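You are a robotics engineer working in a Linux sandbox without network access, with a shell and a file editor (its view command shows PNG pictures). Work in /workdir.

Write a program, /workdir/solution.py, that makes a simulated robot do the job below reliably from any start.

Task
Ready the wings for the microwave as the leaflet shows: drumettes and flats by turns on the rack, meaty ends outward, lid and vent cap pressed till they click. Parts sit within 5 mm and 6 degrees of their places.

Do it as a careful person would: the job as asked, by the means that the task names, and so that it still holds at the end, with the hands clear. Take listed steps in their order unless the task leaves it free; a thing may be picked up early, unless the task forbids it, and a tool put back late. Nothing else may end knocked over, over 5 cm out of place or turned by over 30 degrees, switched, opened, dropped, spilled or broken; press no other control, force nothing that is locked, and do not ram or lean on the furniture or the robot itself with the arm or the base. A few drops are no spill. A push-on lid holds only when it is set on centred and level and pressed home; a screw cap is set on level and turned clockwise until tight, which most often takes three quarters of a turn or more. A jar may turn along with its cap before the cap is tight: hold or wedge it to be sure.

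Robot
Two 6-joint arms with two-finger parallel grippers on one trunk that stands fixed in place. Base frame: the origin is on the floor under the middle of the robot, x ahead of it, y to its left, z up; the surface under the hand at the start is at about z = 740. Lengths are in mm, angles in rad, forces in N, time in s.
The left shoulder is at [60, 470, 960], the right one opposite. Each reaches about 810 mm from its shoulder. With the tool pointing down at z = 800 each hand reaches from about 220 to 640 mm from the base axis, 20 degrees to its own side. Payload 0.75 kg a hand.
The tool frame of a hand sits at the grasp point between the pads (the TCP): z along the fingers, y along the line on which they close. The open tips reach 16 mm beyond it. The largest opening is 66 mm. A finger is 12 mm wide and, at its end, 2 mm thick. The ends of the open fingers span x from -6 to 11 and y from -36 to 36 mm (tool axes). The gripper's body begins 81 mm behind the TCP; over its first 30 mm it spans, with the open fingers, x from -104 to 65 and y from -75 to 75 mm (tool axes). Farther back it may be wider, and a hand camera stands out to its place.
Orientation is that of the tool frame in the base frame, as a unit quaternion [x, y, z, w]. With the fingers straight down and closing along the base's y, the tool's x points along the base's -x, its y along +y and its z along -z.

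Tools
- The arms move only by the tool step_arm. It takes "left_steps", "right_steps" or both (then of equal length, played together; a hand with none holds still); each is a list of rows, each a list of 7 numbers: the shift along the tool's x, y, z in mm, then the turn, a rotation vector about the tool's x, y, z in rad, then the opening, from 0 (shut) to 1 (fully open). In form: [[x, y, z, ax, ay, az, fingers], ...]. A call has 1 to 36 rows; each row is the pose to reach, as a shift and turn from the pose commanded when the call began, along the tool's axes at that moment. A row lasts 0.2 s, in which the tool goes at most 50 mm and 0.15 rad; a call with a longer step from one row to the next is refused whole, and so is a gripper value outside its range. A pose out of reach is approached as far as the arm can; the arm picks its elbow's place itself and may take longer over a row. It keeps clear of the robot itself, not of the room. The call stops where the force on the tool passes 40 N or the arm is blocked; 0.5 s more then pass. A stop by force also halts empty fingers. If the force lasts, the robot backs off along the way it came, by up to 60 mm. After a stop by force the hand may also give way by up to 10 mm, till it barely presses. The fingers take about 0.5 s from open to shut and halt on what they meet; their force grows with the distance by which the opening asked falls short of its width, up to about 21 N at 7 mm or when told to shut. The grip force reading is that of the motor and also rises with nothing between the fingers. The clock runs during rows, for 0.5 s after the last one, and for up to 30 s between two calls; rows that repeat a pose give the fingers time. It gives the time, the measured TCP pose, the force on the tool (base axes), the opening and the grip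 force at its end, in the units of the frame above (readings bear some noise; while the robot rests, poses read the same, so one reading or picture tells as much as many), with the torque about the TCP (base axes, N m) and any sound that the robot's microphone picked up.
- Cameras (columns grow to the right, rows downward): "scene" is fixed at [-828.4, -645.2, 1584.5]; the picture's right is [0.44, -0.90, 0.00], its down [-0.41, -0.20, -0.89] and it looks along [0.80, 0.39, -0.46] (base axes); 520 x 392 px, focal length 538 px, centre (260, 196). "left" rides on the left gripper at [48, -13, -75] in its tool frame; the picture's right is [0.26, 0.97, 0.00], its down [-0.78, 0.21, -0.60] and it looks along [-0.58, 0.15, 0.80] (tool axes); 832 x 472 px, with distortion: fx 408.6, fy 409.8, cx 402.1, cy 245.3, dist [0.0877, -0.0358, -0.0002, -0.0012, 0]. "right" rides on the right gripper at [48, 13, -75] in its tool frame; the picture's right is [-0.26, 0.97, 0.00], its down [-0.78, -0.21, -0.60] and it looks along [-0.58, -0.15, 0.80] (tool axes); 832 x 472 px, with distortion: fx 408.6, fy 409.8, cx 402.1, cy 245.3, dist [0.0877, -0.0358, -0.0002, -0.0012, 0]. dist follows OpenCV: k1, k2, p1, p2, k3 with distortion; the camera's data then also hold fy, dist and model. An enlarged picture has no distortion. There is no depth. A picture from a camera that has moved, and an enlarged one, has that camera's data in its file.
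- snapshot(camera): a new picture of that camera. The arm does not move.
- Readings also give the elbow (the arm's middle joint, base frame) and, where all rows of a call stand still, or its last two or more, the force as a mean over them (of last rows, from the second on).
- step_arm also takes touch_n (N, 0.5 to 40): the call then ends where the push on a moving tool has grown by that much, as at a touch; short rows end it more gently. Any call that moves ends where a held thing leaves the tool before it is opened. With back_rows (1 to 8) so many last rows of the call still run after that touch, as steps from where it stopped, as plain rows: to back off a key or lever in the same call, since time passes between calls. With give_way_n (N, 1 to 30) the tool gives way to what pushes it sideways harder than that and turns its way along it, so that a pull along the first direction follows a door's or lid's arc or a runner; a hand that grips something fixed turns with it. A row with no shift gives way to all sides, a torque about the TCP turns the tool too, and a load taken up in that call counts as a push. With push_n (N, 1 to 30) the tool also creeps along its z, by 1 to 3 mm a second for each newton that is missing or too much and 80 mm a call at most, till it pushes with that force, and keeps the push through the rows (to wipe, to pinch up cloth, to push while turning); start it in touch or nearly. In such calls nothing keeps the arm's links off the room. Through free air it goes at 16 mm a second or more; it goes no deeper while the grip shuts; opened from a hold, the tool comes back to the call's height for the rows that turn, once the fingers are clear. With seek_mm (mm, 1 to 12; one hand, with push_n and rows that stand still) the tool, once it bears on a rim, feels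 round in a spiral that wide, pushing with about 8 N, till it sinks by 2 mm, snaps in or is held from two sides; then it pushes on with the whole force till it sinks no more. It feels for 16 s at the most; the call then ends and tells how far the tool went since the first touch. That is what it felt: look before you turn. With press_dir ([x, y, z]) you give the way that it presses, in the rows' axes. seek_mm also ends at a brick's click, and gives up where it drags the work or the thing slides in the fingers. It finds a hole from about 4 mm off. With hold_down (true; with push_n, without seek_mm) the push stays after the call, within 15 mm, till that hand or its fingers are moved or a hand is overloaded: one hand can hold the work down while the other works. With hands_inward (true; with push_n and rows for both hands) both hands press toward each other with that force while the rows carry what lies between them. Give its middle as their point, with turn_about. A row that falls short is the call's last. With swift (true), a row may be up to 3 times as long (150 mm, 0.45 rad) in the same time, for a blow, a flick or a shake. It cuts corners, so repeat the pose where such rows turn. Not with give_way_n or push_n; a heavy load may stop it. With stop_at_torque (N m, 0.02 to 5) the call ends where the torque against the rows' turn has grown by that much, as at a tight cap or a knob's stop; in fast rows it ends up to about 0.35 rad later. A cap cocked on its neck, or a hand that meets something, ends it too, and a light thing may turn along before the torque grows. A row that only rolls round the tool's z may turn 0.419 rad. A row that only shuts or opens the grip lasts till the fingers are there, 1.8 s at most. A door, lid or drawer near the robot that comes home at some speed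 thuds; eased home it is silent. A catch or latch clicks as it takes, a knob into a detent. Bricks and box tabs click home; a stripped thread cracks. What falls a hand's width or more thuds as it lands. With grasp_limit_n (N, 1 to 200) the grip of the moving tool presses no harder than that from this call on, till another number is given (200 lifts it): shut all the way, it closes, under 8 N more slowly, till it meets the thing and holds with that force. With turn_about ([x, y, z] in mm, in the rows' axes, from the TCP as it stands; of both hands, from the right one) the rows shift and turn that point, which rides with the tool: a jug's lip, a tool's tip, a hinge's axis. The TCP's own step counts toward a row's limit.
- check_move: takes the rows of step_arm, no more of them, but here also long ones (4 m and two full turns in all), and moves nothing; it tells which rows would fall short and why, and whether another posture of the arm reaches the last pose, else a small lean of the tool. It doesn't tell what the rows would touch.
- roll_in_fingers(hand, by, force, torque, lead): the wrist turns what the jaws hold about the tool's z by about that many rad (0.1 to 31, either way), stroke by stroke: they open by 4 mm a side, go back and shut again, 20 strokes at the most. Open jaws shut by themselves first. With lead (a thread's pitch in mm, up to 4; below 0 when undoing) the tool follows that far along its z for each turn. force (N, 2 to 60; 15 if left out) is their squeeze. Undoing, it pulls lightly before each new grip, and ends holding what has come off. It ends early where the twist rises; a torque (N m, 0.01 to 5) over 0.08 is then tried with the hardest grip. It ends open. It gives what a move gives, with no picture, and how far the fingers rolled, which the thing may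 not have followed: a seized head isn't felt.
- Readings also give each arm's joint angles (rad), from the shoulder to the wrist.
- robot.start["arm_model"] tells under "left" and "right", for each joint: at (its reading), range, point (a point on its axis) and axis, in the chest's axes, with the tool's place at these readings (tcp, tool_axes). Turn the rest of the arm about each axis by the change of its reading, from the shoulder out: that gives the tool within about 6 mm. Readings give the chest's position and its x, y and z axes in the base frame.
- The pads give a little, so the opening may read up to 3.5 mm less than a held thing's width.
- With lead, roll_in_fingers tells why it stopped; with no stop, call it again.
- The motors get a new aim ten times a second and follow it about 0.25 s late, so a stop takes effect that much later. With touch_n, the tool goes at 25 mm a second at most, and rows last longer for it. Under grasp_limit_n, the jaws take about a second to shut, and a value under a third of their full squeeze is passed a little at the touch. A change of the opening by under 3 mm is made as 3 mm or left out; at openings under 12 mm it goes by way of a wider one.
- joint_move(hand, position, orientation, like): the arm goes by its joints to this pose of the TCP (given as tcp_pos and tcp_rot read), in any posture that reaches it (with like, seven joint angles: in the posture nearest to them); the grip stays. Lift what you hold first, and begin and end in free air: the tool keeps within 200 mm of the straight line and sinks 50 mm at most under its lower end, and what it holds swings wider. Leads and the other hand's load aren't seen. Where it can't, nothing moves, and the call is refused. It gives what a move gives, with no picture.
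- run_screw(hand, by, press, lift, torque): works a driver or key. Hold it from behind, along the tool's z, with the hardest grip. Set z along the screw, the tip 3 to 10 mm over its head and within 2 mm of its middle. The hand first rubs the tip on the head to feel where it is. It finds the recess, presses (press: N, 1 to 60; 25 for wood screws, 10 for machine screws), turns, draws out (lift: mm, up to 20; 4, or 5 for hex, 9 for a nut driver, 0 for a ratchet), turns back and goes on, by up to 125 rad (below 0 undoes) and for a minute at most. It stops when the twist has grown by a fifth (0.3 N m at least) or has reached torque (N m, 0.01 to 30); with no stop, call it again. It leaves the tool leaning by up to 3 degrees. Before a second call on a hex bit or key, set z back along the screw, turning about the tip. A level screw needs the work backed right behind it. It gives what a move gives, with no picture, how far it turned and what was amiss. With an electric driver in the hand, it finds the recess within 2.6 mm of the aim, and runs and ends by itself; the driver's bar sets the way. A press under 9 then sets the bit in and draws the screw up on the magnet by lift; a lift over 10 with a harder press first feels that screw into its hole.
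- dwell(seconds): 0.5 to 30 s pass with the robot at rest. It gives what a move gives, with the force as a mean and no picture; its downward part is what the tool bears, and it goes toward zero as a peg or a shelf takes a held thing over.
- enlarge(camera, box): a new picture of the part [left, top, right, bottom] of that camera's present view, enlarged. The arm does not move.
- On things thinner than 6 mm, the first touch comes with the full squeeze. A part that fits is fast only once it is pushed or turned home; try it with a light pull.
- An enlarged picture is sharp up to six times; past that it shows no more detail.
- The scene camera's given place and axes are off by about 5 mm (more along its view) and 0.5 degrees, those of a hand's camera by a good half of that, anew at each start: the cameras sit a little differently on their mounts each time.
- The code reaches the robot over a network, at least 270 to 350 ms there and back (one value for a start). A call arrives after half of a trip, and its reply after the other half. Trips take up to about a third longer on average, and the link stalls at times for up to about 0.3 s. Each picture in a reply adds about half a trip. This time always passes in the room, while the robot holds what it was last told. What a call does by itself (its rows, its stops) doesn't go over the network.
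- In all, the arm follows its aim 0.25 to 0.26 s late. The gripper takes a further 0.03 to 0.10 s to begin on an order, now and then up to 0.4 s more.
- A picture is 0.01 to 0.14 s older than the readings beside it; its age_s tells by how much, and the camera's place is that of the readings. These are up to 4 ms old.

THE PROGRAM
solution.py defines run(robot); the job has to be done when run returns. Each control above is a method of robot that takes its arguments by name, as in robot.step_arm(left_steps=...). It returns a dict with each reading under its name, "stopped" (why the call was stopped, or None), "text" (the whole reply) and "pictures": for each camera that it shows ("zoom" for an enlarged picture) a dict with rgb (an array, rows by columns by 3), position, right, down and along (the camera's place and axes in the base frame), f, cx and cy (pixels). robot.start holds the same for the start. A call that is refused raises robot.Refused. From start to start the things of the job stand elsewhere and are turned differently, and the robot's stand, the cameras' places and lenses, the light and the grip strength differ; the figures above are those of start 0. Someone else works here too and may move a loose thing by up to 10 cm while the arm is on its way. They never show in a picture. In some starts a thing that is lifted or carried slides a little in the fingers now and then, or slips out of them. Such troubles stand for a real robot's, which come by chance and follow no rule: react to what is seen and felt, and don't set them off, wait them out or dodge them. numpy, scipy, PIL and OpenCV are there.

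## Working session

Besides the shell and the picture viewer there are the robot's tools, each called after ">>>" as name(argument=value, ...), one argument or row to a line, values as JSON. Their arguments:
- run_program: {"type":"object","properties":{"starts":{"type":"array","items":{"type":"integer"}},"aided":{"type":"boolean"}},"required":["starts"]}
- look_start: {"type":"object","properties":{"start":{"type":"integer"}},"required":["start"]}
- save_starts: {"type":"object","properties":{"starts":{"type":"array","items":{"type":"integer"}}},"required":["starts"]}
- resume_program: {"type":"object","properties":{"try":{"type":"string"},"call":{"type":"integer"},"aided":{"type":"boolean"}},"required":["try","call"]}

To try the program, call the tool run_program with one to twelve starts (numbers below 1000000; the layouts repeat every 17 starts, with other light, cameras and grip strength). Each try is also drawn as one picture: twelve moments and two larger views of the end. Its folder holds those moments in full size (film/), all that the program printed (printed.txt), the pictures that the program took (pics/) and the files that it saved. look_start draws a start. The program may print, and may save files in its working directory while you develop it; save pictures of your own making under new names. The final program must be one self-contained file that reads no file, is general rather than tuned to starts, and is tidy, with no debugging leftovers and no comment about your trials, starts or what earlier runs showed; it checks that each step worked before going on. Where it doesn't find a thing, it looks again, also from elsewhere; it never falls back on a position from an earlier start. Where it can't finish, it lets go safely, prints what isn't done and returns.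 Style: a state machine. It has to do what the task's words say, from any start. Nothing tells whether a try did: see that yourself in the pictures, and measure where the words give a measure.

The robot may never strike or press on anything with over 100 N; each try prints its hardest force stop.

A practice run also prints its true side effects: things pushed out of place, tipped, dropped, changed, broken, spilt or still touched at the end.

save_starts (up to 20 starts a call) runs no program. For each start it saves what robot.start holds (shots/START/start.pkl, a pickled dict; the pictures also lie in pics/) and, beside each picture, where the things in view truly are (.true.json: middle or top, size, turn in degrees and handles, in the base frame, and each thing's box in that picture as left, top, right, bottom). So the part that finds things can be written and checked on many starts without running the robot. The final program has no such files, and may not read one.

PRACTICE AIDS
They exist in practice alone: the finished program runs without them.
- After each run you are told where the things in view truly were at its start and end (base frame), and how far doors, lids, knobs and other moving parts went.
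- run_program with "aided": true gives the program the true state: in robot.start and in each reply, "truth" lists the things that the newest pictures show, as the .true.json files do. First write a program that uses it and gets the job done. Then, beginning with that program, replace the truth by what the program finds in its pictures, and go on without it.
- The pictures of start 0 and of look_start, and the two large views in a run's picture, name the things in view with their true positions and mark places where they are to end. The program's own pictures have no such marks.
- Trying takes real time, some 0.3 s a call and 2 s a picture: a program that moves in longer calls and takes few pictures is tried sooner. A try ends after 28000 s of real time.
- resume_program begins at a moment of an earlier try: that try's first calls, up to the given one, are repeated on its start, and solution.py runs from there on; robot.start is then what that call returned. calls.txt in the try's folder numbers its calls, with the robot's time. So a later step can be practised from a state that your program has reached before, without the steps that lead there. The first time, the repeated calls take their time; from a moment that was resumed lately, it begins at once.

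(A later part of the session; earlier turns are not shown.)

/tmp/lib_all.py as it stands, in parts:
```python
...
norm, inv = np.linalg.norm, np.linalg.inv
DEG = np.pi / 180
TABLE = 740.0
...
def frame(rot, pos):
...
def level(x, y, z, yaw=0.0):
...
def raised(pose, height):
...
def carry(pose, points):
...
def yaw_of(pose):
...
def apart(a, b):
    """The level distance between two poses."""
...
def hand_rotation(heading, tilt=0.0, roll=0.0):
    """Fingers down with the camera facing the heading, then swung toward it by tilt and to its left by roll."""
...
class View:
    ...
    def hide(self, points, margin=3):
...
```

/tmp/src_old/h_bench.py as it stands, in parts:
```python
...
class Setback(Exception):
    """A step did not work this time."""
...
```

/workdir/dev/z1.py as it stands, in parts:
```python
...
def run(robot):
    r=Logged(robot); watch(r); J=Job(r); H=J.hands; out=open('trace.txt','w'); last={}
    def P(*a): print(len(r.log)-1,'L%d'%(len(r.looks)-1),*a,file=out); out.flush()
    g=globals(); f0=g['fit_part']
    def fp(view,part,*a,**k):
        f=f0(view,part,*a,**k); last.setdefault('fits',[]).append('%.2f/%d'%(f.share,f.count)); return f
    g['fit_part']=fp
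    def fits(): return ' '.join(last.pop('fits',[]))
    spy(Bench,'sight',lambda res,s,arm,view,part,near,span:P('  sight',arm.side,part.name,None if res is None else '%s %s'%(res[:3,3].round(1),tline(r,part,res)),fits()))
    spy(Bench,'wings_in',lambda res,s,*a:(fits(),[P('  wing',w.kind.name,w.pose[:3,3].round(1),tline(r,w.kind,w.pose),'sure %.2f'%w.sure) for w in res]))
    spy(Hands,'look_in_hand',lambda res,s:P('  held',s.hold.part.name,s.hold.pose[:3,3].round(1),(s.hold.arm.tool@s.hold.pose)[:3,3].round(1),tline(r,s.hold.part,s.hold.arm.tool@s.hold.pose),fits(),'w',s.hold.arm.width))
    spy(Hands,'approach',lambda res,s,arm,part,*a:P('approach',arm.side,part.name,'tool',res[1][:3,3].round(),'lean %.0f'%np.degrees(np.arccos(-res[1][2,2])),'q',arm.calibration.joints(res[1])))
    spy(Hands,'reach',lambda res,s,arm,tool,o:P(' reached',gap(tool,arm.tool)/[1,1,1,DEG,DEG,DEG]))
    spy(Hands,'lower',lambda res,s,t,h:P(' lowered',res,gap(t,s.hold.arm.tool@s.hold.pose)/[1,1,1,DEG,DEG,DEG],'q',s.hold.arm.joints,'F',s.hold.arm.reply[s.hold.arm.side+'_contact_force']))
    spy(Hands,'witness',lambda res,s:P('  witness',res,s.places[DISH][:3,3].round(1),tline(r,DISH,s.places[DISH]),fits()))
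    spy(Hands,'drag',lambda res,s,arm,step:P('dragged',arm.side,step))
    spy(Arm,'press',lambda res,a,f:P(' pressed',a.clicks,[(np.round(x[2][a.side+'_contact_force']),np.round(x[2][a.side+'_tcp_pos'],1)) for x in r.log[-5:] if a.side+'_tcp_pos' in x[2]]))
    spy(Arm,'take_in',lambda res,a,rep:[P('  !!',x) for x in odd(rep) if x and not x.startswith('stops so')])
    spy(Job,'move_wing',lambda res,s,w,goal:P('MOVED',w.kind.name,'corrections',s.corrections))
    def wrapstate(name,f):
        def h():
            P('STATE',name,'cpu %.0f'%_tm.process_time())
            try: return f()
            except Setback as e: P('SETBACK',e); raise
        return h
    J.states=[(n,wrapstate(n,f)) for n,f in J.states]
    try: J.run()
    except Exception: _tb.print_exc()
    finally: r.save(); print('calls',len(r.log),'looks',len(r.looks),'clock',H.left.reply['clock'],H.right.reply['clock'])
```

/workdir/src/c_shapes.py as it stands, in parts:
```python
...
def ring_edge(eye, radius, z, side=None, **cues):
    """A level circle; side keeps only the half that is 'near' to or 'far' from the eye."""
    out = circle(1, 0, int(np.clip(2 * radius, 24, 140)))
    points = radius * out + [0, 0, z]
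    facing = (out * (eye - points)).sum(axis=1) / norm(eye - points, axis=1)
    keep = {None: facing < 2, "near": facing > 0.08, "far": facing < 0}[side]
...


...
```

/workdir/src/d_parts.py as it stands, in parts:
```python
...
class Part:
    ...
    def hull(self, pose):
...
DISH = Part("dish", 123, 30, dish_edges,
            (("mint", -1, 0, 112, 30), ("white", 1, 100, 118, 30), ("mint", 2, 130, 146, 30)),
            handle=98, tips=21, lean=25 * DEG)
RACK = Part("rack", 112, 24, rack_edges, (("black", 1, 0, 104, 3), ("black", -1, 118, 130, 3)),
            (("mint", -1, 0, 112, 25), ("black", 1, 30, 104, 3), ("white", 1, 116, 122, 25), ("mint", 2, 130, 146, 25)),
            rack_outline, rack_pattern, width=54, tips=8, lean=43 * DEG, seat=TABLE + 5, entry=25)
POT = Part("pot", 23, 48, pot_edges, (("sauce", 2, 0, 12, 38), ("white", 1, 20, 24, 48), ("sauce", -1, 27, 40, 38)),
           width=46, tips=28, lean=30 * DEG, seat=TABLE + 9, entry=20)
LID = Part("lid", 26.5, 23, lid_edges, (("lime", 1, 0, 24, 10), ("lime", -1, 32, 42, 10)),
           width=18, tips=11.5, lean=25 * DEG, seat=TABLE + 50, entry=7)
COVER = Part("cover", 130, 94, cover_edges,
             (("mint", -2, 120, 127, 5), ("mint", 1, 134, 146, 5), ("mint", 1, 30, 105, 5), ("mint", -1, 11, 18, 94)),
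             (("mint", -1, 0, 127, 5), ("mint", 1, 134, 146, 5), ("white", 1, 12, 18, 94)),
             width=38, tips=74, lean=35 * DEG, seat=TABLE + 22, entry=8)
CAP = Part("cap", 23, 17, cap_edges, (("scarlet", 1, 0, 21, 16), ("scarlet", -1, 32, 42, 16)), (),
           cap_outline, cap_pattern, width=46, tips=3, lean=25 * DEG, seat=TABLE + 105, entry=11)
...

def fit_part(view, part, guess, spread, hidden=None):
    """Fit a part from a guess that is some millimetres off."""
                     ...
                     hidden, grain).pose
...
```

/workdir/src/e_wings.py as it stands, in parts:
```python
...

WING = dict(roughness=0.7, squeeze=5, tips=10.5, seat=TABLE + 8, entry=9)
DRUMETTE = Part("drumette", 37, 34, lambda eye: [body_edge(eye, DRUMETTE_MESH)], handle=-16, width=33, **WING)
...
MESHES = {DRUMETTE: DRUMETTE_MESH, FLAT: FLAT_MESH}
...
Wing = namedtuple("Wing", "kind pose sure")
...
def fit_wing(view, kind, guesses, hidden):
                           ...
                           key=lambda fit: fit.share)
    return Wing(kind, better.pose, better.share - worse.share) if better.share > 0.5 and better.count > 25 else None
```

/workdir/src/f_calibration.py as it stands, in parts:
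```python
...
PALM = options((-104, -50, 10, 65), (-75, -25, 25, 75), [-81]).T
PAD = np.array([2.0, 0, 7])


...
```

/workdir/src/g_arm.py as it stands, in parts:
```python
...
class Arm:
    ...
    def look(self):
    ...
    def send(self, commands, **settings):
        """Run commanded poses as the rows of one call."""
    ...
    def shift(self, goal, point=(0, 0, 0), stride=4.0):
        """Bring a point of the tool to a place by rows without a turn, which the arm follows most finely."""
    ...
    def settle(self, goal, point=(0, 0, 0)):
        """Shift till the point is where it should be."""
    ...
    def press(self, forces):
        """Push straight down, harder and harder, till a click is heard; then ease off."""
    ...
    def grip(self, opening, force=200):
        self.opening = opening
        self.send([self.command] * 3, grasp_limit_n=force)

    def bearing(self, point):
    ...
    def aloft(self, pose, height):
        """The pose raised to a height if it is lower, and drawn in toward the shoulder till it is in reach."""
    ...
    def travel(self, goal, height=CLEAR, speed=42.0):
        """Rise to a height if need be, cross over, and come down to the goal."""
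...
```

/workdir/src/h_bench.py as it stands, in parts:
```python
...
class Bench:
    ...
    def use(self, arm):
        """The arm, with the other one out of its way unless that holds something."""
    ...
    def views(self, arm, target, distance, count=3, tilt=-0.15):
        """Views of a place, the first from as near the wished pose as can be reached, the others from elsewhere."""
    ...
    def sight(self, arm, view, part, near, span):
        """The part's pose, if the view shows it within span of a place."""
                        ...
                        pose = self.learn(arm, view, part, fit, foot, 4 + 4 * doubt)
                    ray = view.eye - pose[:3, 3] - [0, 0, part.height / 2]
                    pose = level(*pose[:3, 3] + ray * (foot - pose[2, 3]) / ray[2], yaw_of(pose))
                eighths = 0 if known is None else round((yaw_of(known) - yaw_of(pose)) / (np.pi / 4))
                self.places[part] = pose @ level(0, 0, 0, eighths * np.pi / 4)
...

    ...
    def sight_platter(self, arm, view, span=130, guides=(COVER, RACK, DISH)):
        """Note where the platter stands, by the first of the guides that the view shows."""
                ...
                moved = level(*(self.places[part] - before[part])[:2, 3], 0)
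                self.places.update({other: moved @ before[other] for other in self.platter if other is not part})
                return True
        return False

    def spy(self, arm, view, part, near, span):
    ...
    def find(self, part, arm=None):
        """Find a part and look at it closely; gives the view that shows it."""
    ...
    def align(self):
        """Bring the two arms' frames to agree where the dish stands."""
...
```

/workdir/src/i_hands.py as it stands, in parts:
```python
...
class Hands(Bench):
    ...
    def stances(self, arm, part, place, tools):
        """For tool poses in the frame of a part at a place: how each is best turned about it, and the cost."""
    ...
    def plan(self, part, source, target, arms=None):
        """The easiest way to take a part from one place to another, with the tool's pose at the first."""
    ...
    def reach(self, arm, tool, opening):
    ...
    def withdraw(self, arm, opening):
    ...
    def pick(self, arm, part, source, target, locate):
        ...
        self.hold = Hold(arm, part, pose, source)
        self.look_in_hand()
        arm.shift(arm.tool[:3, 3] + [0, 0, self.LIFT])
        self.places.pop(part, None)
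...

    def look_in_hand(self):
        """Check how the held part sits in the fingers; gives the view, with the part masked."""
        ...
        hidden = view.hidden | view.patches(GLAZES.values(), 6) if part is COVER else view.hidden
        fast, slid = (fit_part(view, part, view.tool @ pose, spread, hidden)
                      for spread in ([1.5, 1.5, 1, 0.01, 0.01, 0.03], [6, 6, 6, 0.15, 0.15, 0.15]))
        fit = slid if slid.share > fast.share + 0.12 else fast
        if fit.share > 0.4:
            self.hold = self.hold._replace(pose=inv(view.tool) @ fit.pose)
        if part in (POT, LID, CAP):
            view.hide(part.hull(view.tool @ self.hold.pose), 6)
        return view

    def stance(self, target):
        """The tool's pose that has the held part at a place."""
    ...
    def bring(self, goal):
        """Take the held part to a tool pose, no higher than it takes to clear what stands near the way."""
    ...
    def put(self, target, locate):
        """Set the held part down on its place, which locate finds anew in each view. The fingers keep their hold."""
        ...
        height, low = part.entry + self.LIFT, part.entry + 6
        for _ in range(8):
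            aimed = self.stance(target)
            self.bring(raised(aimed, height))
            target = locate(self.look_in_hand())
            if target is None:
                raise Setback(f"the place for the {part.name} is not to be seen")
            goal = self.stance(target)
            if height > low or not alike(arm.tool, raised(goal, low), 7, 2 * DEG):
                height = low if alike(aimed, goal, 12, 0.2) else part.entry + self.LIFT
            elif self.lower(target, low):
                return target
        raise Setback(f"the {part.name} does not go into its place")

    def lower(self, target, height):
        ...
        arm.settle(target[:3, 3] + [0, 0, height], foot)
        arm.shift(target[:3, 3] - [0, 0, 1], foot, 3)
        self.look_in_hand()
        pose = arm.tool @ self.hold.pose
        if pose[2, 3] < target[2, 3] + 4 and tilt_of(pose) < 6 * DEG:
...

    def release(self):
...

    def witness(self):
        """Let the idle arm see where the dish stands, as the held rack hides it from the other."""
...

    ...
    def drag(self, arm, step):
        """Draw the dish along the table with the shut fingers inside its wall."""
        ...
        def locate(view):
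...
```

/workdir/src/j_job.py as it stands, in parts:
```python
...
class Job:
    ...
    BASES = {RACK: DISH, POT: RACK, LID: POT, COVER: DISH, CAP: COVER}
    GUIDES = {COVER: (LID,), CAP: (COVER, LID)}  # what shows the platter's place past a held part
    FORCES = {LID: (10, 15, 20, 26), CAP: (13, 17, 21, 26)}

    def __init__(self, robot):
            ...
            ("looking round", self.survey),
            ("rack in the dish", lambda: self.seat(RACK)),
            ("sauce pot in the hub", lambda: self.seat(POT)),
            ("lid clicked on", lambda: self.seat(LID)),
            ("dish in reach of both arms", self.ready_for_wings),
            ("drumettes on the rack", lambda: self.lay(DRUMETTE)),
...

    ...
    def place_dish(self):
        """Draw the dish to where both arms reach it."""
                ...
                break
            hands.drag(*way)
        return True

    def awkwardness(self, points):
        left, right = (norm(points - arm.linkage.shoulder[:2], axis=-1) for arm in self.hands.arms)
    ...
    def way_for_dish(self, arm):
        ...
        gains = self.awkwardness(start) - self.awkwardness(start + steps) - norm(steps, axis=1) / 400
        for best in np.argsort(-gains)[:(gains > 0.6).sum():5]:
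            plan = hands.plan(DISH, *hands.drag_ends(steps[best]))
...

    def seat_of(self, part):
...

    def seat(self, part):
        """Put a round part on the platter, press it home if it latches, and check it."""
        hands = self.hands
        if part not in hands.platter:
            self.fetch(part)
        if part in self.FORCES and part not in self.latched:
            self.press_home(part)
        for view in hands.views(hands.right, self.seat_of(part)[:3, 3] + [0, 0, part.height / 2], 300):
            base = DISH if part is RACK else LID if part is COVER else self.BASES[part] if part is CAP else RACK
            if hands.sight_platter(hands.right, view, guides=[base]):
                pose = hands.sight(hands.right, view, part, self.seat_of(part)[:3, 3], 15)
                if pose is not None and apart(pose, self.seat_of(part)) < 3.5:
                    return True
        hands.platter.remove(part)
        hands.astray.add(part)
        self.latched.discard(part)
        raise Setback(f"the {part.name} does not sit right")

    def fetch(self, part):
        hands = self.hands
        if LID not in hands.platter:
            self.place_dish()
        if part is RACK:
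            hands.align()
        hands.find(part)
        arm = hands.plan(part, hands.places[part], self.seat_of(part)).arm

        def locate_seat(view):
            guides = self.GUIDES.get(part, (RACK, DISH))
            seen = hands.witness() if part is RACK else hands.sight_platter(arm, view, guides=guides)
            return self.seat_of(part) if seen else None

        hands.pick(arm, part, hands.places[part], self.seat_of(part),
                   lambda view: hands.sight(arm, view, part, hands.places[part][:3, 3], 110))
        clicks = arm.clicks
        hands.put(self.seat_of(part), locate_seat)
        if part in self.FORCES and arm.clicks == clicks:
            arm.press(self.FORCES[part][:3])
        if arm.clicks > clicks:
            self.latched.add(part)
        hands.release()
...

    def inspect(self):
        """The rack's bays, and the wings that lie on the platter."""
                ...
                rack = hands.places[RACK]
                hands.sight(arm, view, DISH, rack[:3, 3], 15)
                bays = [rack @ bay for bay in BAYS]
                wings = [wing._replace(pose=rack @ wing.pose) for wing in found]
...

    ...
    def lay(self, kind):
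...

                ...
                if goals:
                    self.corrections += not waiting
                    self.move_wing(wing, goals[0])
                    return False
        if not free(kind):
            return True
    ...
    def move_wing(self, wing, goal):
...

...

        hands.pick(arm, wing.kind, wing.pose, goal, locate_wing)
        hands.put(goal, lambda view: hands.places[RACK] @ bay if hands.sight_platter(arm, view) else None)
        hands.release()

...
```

```bash
cd /workdir; python3 - <<'E'
def sub(p,*pairs):
    s=open(p).read()
    for a,b in zip(pairs[::2],pairs[1::2]):
        assert s.count(a)==1,(p,a,s.count(a))
        s=s.replace(a,b)
    open(p,'w').write(s)
sub('src/g_arm.py','''        self.opening = opening
        self.send([self.command] * 3, grasp_limit_n=force)
''','''        """Open or shut the fingers, and wait till they have come to rest."""
        self.opening = opening
        for _ in range(4):
            before = self.width
            self.send([self.command] * 3, grasp_limit_n=force)
            if min(abs(self.width - opening) / 6, abs(self.width - before)) < 0.5:
                return
''')
sub('src/c_shapes.py','int(np.clip(2 * radius, 24, 140))','int(np.clip(400 * radius / norm(eye), 40, 300))')
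sub('src/d_parts.py','''def fit_part(view''','''def set_down(view, part, pose, foot):
    """The level pose at a known height that lies on the same line of sight as a fitted one."""
    ray = view.eye - pose[:3, 3] - [0, 0, part.height / 2]
    return level(*pose[:3, 3] + ray * (foot - pose[2, 3]) / ray[2], yaw_of(pose))


def fit_part(view''')
sub('src/e_wings.py','tips=10.5, seat=TABLE + 8,','tips=11, seat=TABLE + 9,',
'''    return Wing(kind, better.pose, better.share - worse.share) if better.share > 0.5 and better.count > 25 else None''',
'''    if better.share > 0.5 and better.count > 25:
        return Wing(kind, set_down(view, kind, better.pose, guesses[0][2, 3]), better.share - worse.share)
    return None''')
sub('src/h_bench.py','''                    ray = view.eye - pose[:3, 3] - [0, 0, part.height / 2]
                    pose = level(*pose[:3, 3] + ray * (foot - pose[2, 3]) / ray[2], yaw_of(pose))
''','''                    pose = set_down(view, part, pose, foot)
''','''                self.places.update({other: moved @ before[other] for other in self.platter if other is not part})
''','''                self.places.update({other: moved @ before[other] for other in self.platter if other is not part})
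                if self.hold and apart(self.hold.origin, before[DISH]) < DISH.radius:
                    self.hold = self.hold._replace(origin=moved @ self.hold.origin)
''')
sub('src/i_hands.py','''        self.look_in_hand()
        arm.shift(arm.tool[:3, 3] + [0, 0, self.LIFT])''','''        self.look_in_hand(standing=True)
        arm.shift(arm.tool[:3, 3] + [0, 0, self.LIFT])''',
'''    def look_in_hand(self):''','''    def look_in_hand(self, standing=False):''',
'''        fast, slid = (fit_part(view, part, view.tool @ pose, spread, hidden)
                      for spread in ([1.5, 1.5, 1, 0.01, 0.01, 0.03], [6, 6, 6, 0.15, 0.15, 0.15]))
        fit = slid if slid.share > fast.share + 0.12 else fast
        if fit.share > 0.4:
            self.hold = self.hold._replace(pose=inv(view.tool) @ fit.pose)
        if part in (POT, LID, CAP):
            view.hide(part.hull(view.tool @ self.hold.pose), 6)
        return view
''','''        firm = [3, 3, 0.2, 0.004, 0.004, 0.1] if standing else [0.3, 0.3, 0.3, 0.005, 0.005, 0.01]
        fast, slid = (fit_part(view, part, view.tool @ pose, spread, hidden)
                      for spread in (firm, [6, 6, 6, 0.15, 0.15, 0.15]))
        fit = slid if slid.share > fast.share + 0.15 else fast
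        if fit.share > 0.4 and (standing or fit is slid):
            self.hold = self.hold._replace(pose=inv(view.tool) @ fit.pose)
        if part in MESHES:
            view.hide(carry(view.tool @ self.hold.pose, MESHES[part].reshape(-1, 3)), 8)
        elif part in (POT, LID, CAP):
            view.hide(part.hull(view.tool @ self.hold.pose), 6)
        return view
''','''        arm.shift(target[:3, 3] - [0, 0, 1], foot, 3)
        self.look_in_hand()
''','''        arm.shift(target[:3, 3] + [0, 0, 0.7], foot, 3)
        if self.hold.part in MESHES:
            arm.settle(target[:3, 3] + [0, 0, 0.7], foot)
        self.look_in_hand()
''','''    def witness(self):''','''    def push_down(self, arm, part, forces):
        """Press on the middle of a part with the shut fingertips."""
        top = raised(self.places[part], part.height)
        tips = frame(hand_rotation(0.0, np.linspace(0, 15 * DEG, 4)), np.zeros(3)) @ level(*-TIPS)
        tools, cost = self.stances(arm, part, top, tips)
        if not np.isfinite(cost.min()):
            raise Setback(f"the {part.name} is out of reach")
        tool = tools[np.argmin(cost + np.arange(4) / 4)]
        self.use(arm).travel(raised(tool, 60))
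        if not self.sight_platter(arm, arm.look()) or apart(self.places[part], top) > 10:
            raise Setback(f"the {part.name} is no longer where it was")
        self.reach(arm, level(*(self.places[part] - top)[:2, 3], 5) @ tool, 0)
        arm.shift(arm.tool[:3, 3] - [0, 0, 5])
        arm.press(forces)
        self.withdraw(arm, 0)

    def witness(self):''')
sub('src/f_calibration.py','PAD = np.array([2.0, 0, 7])','PAD = np.array([2.0, 0, 7])\nTIPS = np.array([2.5, 0, 16])')
s=open('src/j_job.py').read()
a=s.index('    def seat(self, part)'); b=s.index('    def inspect(')
s=s[:a]+'''    def seat(self, part):
        """Put a round part on the platter, press it home if it latches, and check it."""
        hands = self.hands
        if part not in hands.platter:
            self.fetch(part)
        sits = self.sits(part)
        if sits and part in self.FORCES and part not in self.latched:
            arm, clicks = hands.right, hands.right.clicks
            hands.push_down(arm, part, self.FORCES[part])
            if arm.clicks > clicks:
                self.latched.add(part)
                return False
        elif sits:
            return True
        hands.platter.remove(part)
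        hands.astray.add(part)
        self.latched.discard(part)
        raise Setback(f"the {part.name} does not sit right")

    def sits(self, part):
        """Whether a part is seen level and centred on the platter."""
        hands, arm = self.hands, self.hands.right
        for view in hands.views(arm, self.seat_of(part)[:3, 3] + [0, 0, part.height / 2], 300, 4):
            if hands.sight_platter(arm, view, guides=self.GUIDES[part]):
                pose = hands.sight(arm, view, part, self.seat_of(part)[:3, 3], 15)
                if pose is not None and apart(pose, self.seat_of(part)) < 4.5:
                    return True
        return False

    def fetch(self, part):
        hands = self.hands
        hands.find(part)
        cost, arm, _ = hands.plan(part, hands.places[part], self.seat_of(part))
        if cost > 4 and LID not in hands.platter:
            self.place_dish()
            arm = hands.plan(part, hands.places[part], self.seat_of(part)).arm

        def locate_seat(view):
            seen = hands.witness() if part is RACK else hands.sight_platter(arm, view, guides=self.GUIDES[part])
            return self.seat_of(part) if seen else None

        hands.pick(arm, part, hands.places[part], self.seat_of(part),
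                   lambda view: hands.sight(arm, view, part, hands.places[part][:3, 3], 110))
        clicks = arm.clicks
        hands.put(self.seat_of(part), locate_seat)
        if part in self.FORCES and arm.clicks == clicks:
            arm.press(self.FORCES[part][:3])
        if arm.clicks > clicks:
            self.latched.add(part)
        hands.release()
        hands.places[part] = level(*hands.places[part][:2, 3], part.seat, yaw_of(hands.places[part]))
        hands.platter.append(part)

'''+s[b:]
open('src/j_job.py','w').write(s)
sub('src/j_job.py','''    GUIDES = {COVER: (LID,), CAP: (COVER, LID)}  # what shows the platter's place past a held part
''','''    # What shows the platter's place past a part.
    GUIDES = {RACK: [DISH], POT: [RACK, DISH], LID: [RACK, DISH], COVER: [LID], CAP: [COVER, LID]}
''','''            ("rack in the dish", lambda''','''            ("dish in reach", self.place_dish),
            ("rack in the dish", lambda''','''("dish in reach of both arms", self.ready_for_wings)''','''("dish in reach", self.place_dish)''',
'''            hands.drag(*way)
        return True
''','''            hands.drag(*way)
        hands.align()
        return True
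''','(gains > 0.6).sum():5]','(gains > 0.9).sum():5]',
'''                hands.sight(arm, view, DISH, rack[:3, 3], 15)
''','''                for part in (DISH, LID):
                    hands.sight(arm, view, part, rack[:3, 3], 15)
''','''                    self.corrections += not waiting
''','''                    self.corrections += not waiting
                    if self.corrections > 16:
                        raise Setback("the wings do not stay in their places")
''','''        hands.pick(arm, wing.kind, wing.pose, goal, locate_wing)
        hands.put(goal, lambda view: hands.places[RACK] @ bay if hands.sight_platter(arm, view) else None)
''','''        def locate_bay(view):
            before = hands.places[DISH]
            seen = hands.sight_platter(arm, view, guides=(DISH, RACK, LID))
            if seen and apart(hands.places[DISH], before) > 8:
                seen = hands.sight(arm, view, RACK, hands.places[DISH][:3, 3], 15) is not None
            return hands.places[RACK] @ bay if seen else None

        hands.pick(arm, wing.kind, wing.pose, goal, locate_wing)
        hands.put(goal, locate_bay)
''')
sub('src/i_hands.py','''        for _ in range(8):
            aimed = self.stance(target)
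            self.bring(raised(aimed, height))
            target = locate(self.look_in_hand())
            if target is None:
                raise Setback(f"the place for the {part.name} is not to be seen")
            goal = self.stance(target)
''','''        for _ in range(8):
            aimed = self.stance(target)
            self.bring(arm.aloft(raised(aimed, height), 0))
            seen = locate(self.look_in_hand())
            if seen is None:
                height = min(height + 45, 130)
                continue
            target, goal = seen, self.stance(seen)
''','''                return target
        raise Setback(f"the {part.name} does not go into its place")''','''                return
        raise Setback(f"the {part.name} does not find its place")''')
sub('dev/z1.py',"lambda res,s:P('  held'","lambda res,s,**k:P('  held'")
E
dev/mk.sh z1.py
```

```text
1591 solution.py
```

>>> run_program(
  starts=[0],
  aided=true,
)

```text
start 0: the program ran to its end; ended at 2080 s after 984 calls; force stops 0; side effects: none; picture: runs/020_start0/film.png
truly, at the start (base frame, mm): round baking dish middle [565.0, 3.0, 755.0], turned -2.0 degrees; crisping rack middle [681.0, 302.0, 752.0], turned -73.0 degrees; barbecue drumette middle [367.0, 396.0, 762.0], turned 4.0 degrees; honey wing flat middle [460.0, 332.0, 760.0], turned -3.0 degrees; barbecue drumette middle [365.0, 204.0, 762.0], turned 178.0 degrees; honey wing flat middle [460.0, 268.0, 760.0], turned 2.0 degrees; barbecue drumette middle [365.0, 332.0, 762.0], turned -177.0 degrees; honey wing flat middle [460.0, 396.0, 760.0], turned -5.0 degrees; barbecue drumette middle [367.0, 268.0, 762.0], turned 5.0 degrees; honey wing flat middle [461.0, 204.0, 760.0], turned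 176.0 degrees; sauce pot middle [330.0, 114.0, 764.0], turned -52.0 degrees; splash cover middle [507.0, -311.0, 787.0], turned -84.0 degrees; sauce pot lid middle [307.0, -293.0, 751.0], turned 78.0 degrees; vent cap middle [322.0, -386.0, 748.0], turned -169.0 degrees; wing pan middle [413.0, 300.0, 747.0], turned -90.0 degrees
truly, at the end (base frame, mm): round baking dish middle [409.0, -12.0, 755.0], turned -3.0 degrees; crisping rack middle [407.0, -13.0, 757.0], turned -73.0 degrees; barbecue drumette middle [427.0, -79.0, 767.0], turned 108.0 degrees; honey wing flat middle [374.0, -75.0, 765.0], turned 64.0 degrees; barbecue drumette middle [387.0, 56.0, 767.0], turned -72.0 degrees; honey wing flat middle [441.0, 48.0, 765.0], turned -117.0 degrees; barbecue drumette middle [339.0, -35.0, 767.0], turned 16.0 degrees; honey wing flat middle [470.0, -49.0, 765.0], turned 153.0 degrees; barbecue drumette middle [476.0, 6.0, 767.0], turned -162.0 degrees; honey wing flat middle [345.0, 20.0, 765.0], turned -26.0 degrees; sauce pot middle [408.0, -14.0, 773.0], turned -51.0 degrees; splash cover middle [409.0, -13.0, 809.0], turned -82.0 degrees; sauce pot lid middle [408.0, -14.0, 802.0], turned 81.0 degrees; vent cap middle [409.0, -13.0, 854.0], turned -12.0 degrees; wing pan middle [413.0, 300.0, 747.0], turned -90.0 degrees
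flats on the rack: the flat is no longer where it was
cover on the dish: the cover does not find its place
cover on the dish: the cover does not find its place
cover on the dish: the cover does not find its place
The wings are ready for the microwave.
calls 985 looks 214 clock 1633.5 2080.1
```

```bash
cd /workdir; ls runs/020_start0; tail -5 runs/020_start0/printed.txt | cut -c1-300; grep -n "STATE\|SETBACK\|lowered\|pressed\|!!\|dragged" runs/020_start0/trace.txt | cut -c1-200
```

```text
calls.txt
film
film.png
log.pkl
pics
printed.txt
solution.py
trace.txt
cover on the dish: the cover does not find its place
cover on the dish: the cover does not find its place
cover on the dish: the cover does not find its place
The wings are ready for the microwave.
calls 985 looks 214 clock 1633.5 2080.1
1:0 L-1 STATE looking round cpu 1
30:78 L22 STATE dish in reach cpu 6
35:104 L27 dragged right [-150.  -35.]
39:127 L33 STATE rack in the dish cpu 8
52:162 L41  lowered True [ 0.13  0.95  0.87  0.82  0.48 16.54] q [-1.02  1.22  0.69  0.25  1.01 -0.92] F [-7.9, 14.1, 1.6]
55:171 L42 STATE sauce pot in the hub cpu 12
66:200 L48  lowered True [ 0.31  0.2   2.73  0.16  0.03 -1.85] q [-0.95  1.16  0.71 -0.    1.03 -0.08] F [1.5, -1.2, 1.0]
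69:209 L49 STATE lid clicked on cpu 14
80:238 L55  lowered False [-1.09 -0.2  15.13 -3.65  3.87  0.11] q [0.88 1.1  0.69 0.03 1.35 0.25] F [-4.8, -7.3, -0.7]
84:244 L57  lowered False [ 0.1  -0.37 13.09  0.19 -0.27  0.37] q [0.88 1.01 0.87 0.02 1.16 0.25] F [-5.5, -6.3, -0.6]
88:248 L59  lowered True [ 0.02  0.41  1.46 -0.28  1.32  0.57] q [0.88 1.03 0.88 0.02 1.13 0.25] F [-1.8, -0.9, 4.0]
89:250 L59   !! heard: snap
90:251 L59  pressed 1 [(array([-2., -1.,  4.]), array([417.9, -33.1, 818.8])), (array([ 2.,  4., 12.]), array([417.6, -34. , 818.5])), (array([ 0.,  2., 18.]), array([417.5, -34.7, 817.5])), (array([6
93:258 L60 STATE dish in reach cpu 17
98:284 L65 dragged left [-10.  25.]
102:309 L71 STATE drumettes on the rack cpu 19
126:344 L79  lowered True [ 0.58 -0.32  1.17 -0.39 -0.2  -0.08] q [-1.03  1.    1.1   0.05  1.03 -0.59] F [-1.5, 2.8, 5.4]
128:347 L79 STATE drumettes on the rack cpu 23
142:372 L85  lowered True [ 0.33  0.27  1.01  0.29 -0.24 -0.26] q [ 0.77  1.03  1.04  0.04  1.07 -1.09] F [0.8, 0.6, 3.0]
144:375 L85 STATE drumettes on the rack cpu 25
164:408 L92  lowered True [ 0.57 -0.34  0.24 -0.13 -0.13  0.13] q [-0.91  1.33  0.47  0.31  1.17  1.79] F [2.4, -2.4, 2.4]
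166:411 L92 STATE drumettes on the rack cpu 27
187:441 L99  lowered True [-0.59  0.02  0.78  0.66  0.32  0.01] q [-1.09  1.24  0.61 -0.02  1.31  1.7 ] F [-5.3, 10.5, 1.7]
189:444 L99 STATE drumettes on the rack cpu 30
210:477 L106  lowered True [ 0.54 -0.24  1.47 -0.28 -0.04  0.47] q [-0.9   0.97  1.16  0.01  0.99  0.34] F [2.3, -2.8, 3.1]
212:480 L106 STATE drumettes on the rack cpu 32
220:484 L107 STATE flats on the rack cpu 33
241:516 L114  lowered True [-0.31 -0.39 -0.07  0.07  0.39  0.27] q [-0.92  1.35  0.43  0.08  1.03  2.65] F [2.7, -5.4, -0.2]
243:519 L114 STATE flats on the rack cpu 35
265:554 L122  lowered True [-0.32 -0.75 -0.37 -0.39  0.25  0.12] q [-0.94  1.35  0.43 -0.37  1.2  -1.99] F [6.1, -10.6, 1.6]
267:557 L122 STATE flats on the rack cpu 39
295:590 L130  lowered True [0.02 0.89 1.69 1.7  1.58 1.21] q [-0.83  1.19  0.72 -0.02  1.23  1.19] F [1.8, -0.7, 2.2]
297:593 L130 STATE flats on the rack cpu 43
325:623 L137  lowered True [-0.05 -0.2   0.6  -0.64  0.3   0.08] q [ 0.9   0.96  1.17 -0.    1.03 -0.18] F [-5.2, -4.6, -0.3]
327:626 L137 STATE flats on the rack cpu 46
355:657 L144  lowered True [-0.38  0.36  0.11  0.13 -0.11  0.27] q [ 0.88  0.94  1.22  0.04  0.97 -0.23] F [0.0, 0.4, 5.6]
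357:660 L144 STATE flats on the rack cpu 50
381:678 L148 SETBACK the flat is no longer where it was
382:678 L148 STATE flats on the rack cpu 53
413:720 L157  lowered True [-0.11 -0.62  3.19 -4.51  0.94  1.28] q [-0.98  1.24  0.62 -0.08  1.52 -0.54] F [-7.7, 13.5, 1.9]
415:723 L157 STATE flats on the rack cpu 58
439:733 L160 STATE cover on the dish cpu 62
461:779 L171 SETBACK the cover does not find its place
462:787 L171 STATE cover on the dish cpu 64
484:832 L182 SETBACK the cover does not find its place
485:840 L182 STATE cover on the dish cpu 68
508:889 L194 SETBACK the cover does not find its place
509:897 L194 STATE cover on the dish cpu 71
528:940 L204  lowered True [-0.64 -0.59  0.57 -0.21  0.28  3.44] q [ 0.93  1.01  0.8  -0.05  1.21  0.6 ] F [1.1, 2.2, 0.7]
532:950 L206 STATE vent cap clicked on cpu 73
545:974 L212  lowered True [  0.09   0.59   1.2    0.2   -0.64 167.72] q [0.9  0.97 0.83 0.04 1.19 0.01] F [0.6, 1.8, 3.9]
546:975 L212   !! heard: snap
547:976 L212  pressed 2 [(array([ -9., -10.,  -0.]), array([408.7, -14.6, 881.9])), (array([1., 2., 4.]), array([408.7, -14.8, 866.9])), (array([-1., -1., 13.]), array([408.8, -15.1, 865. ])), (array(
```

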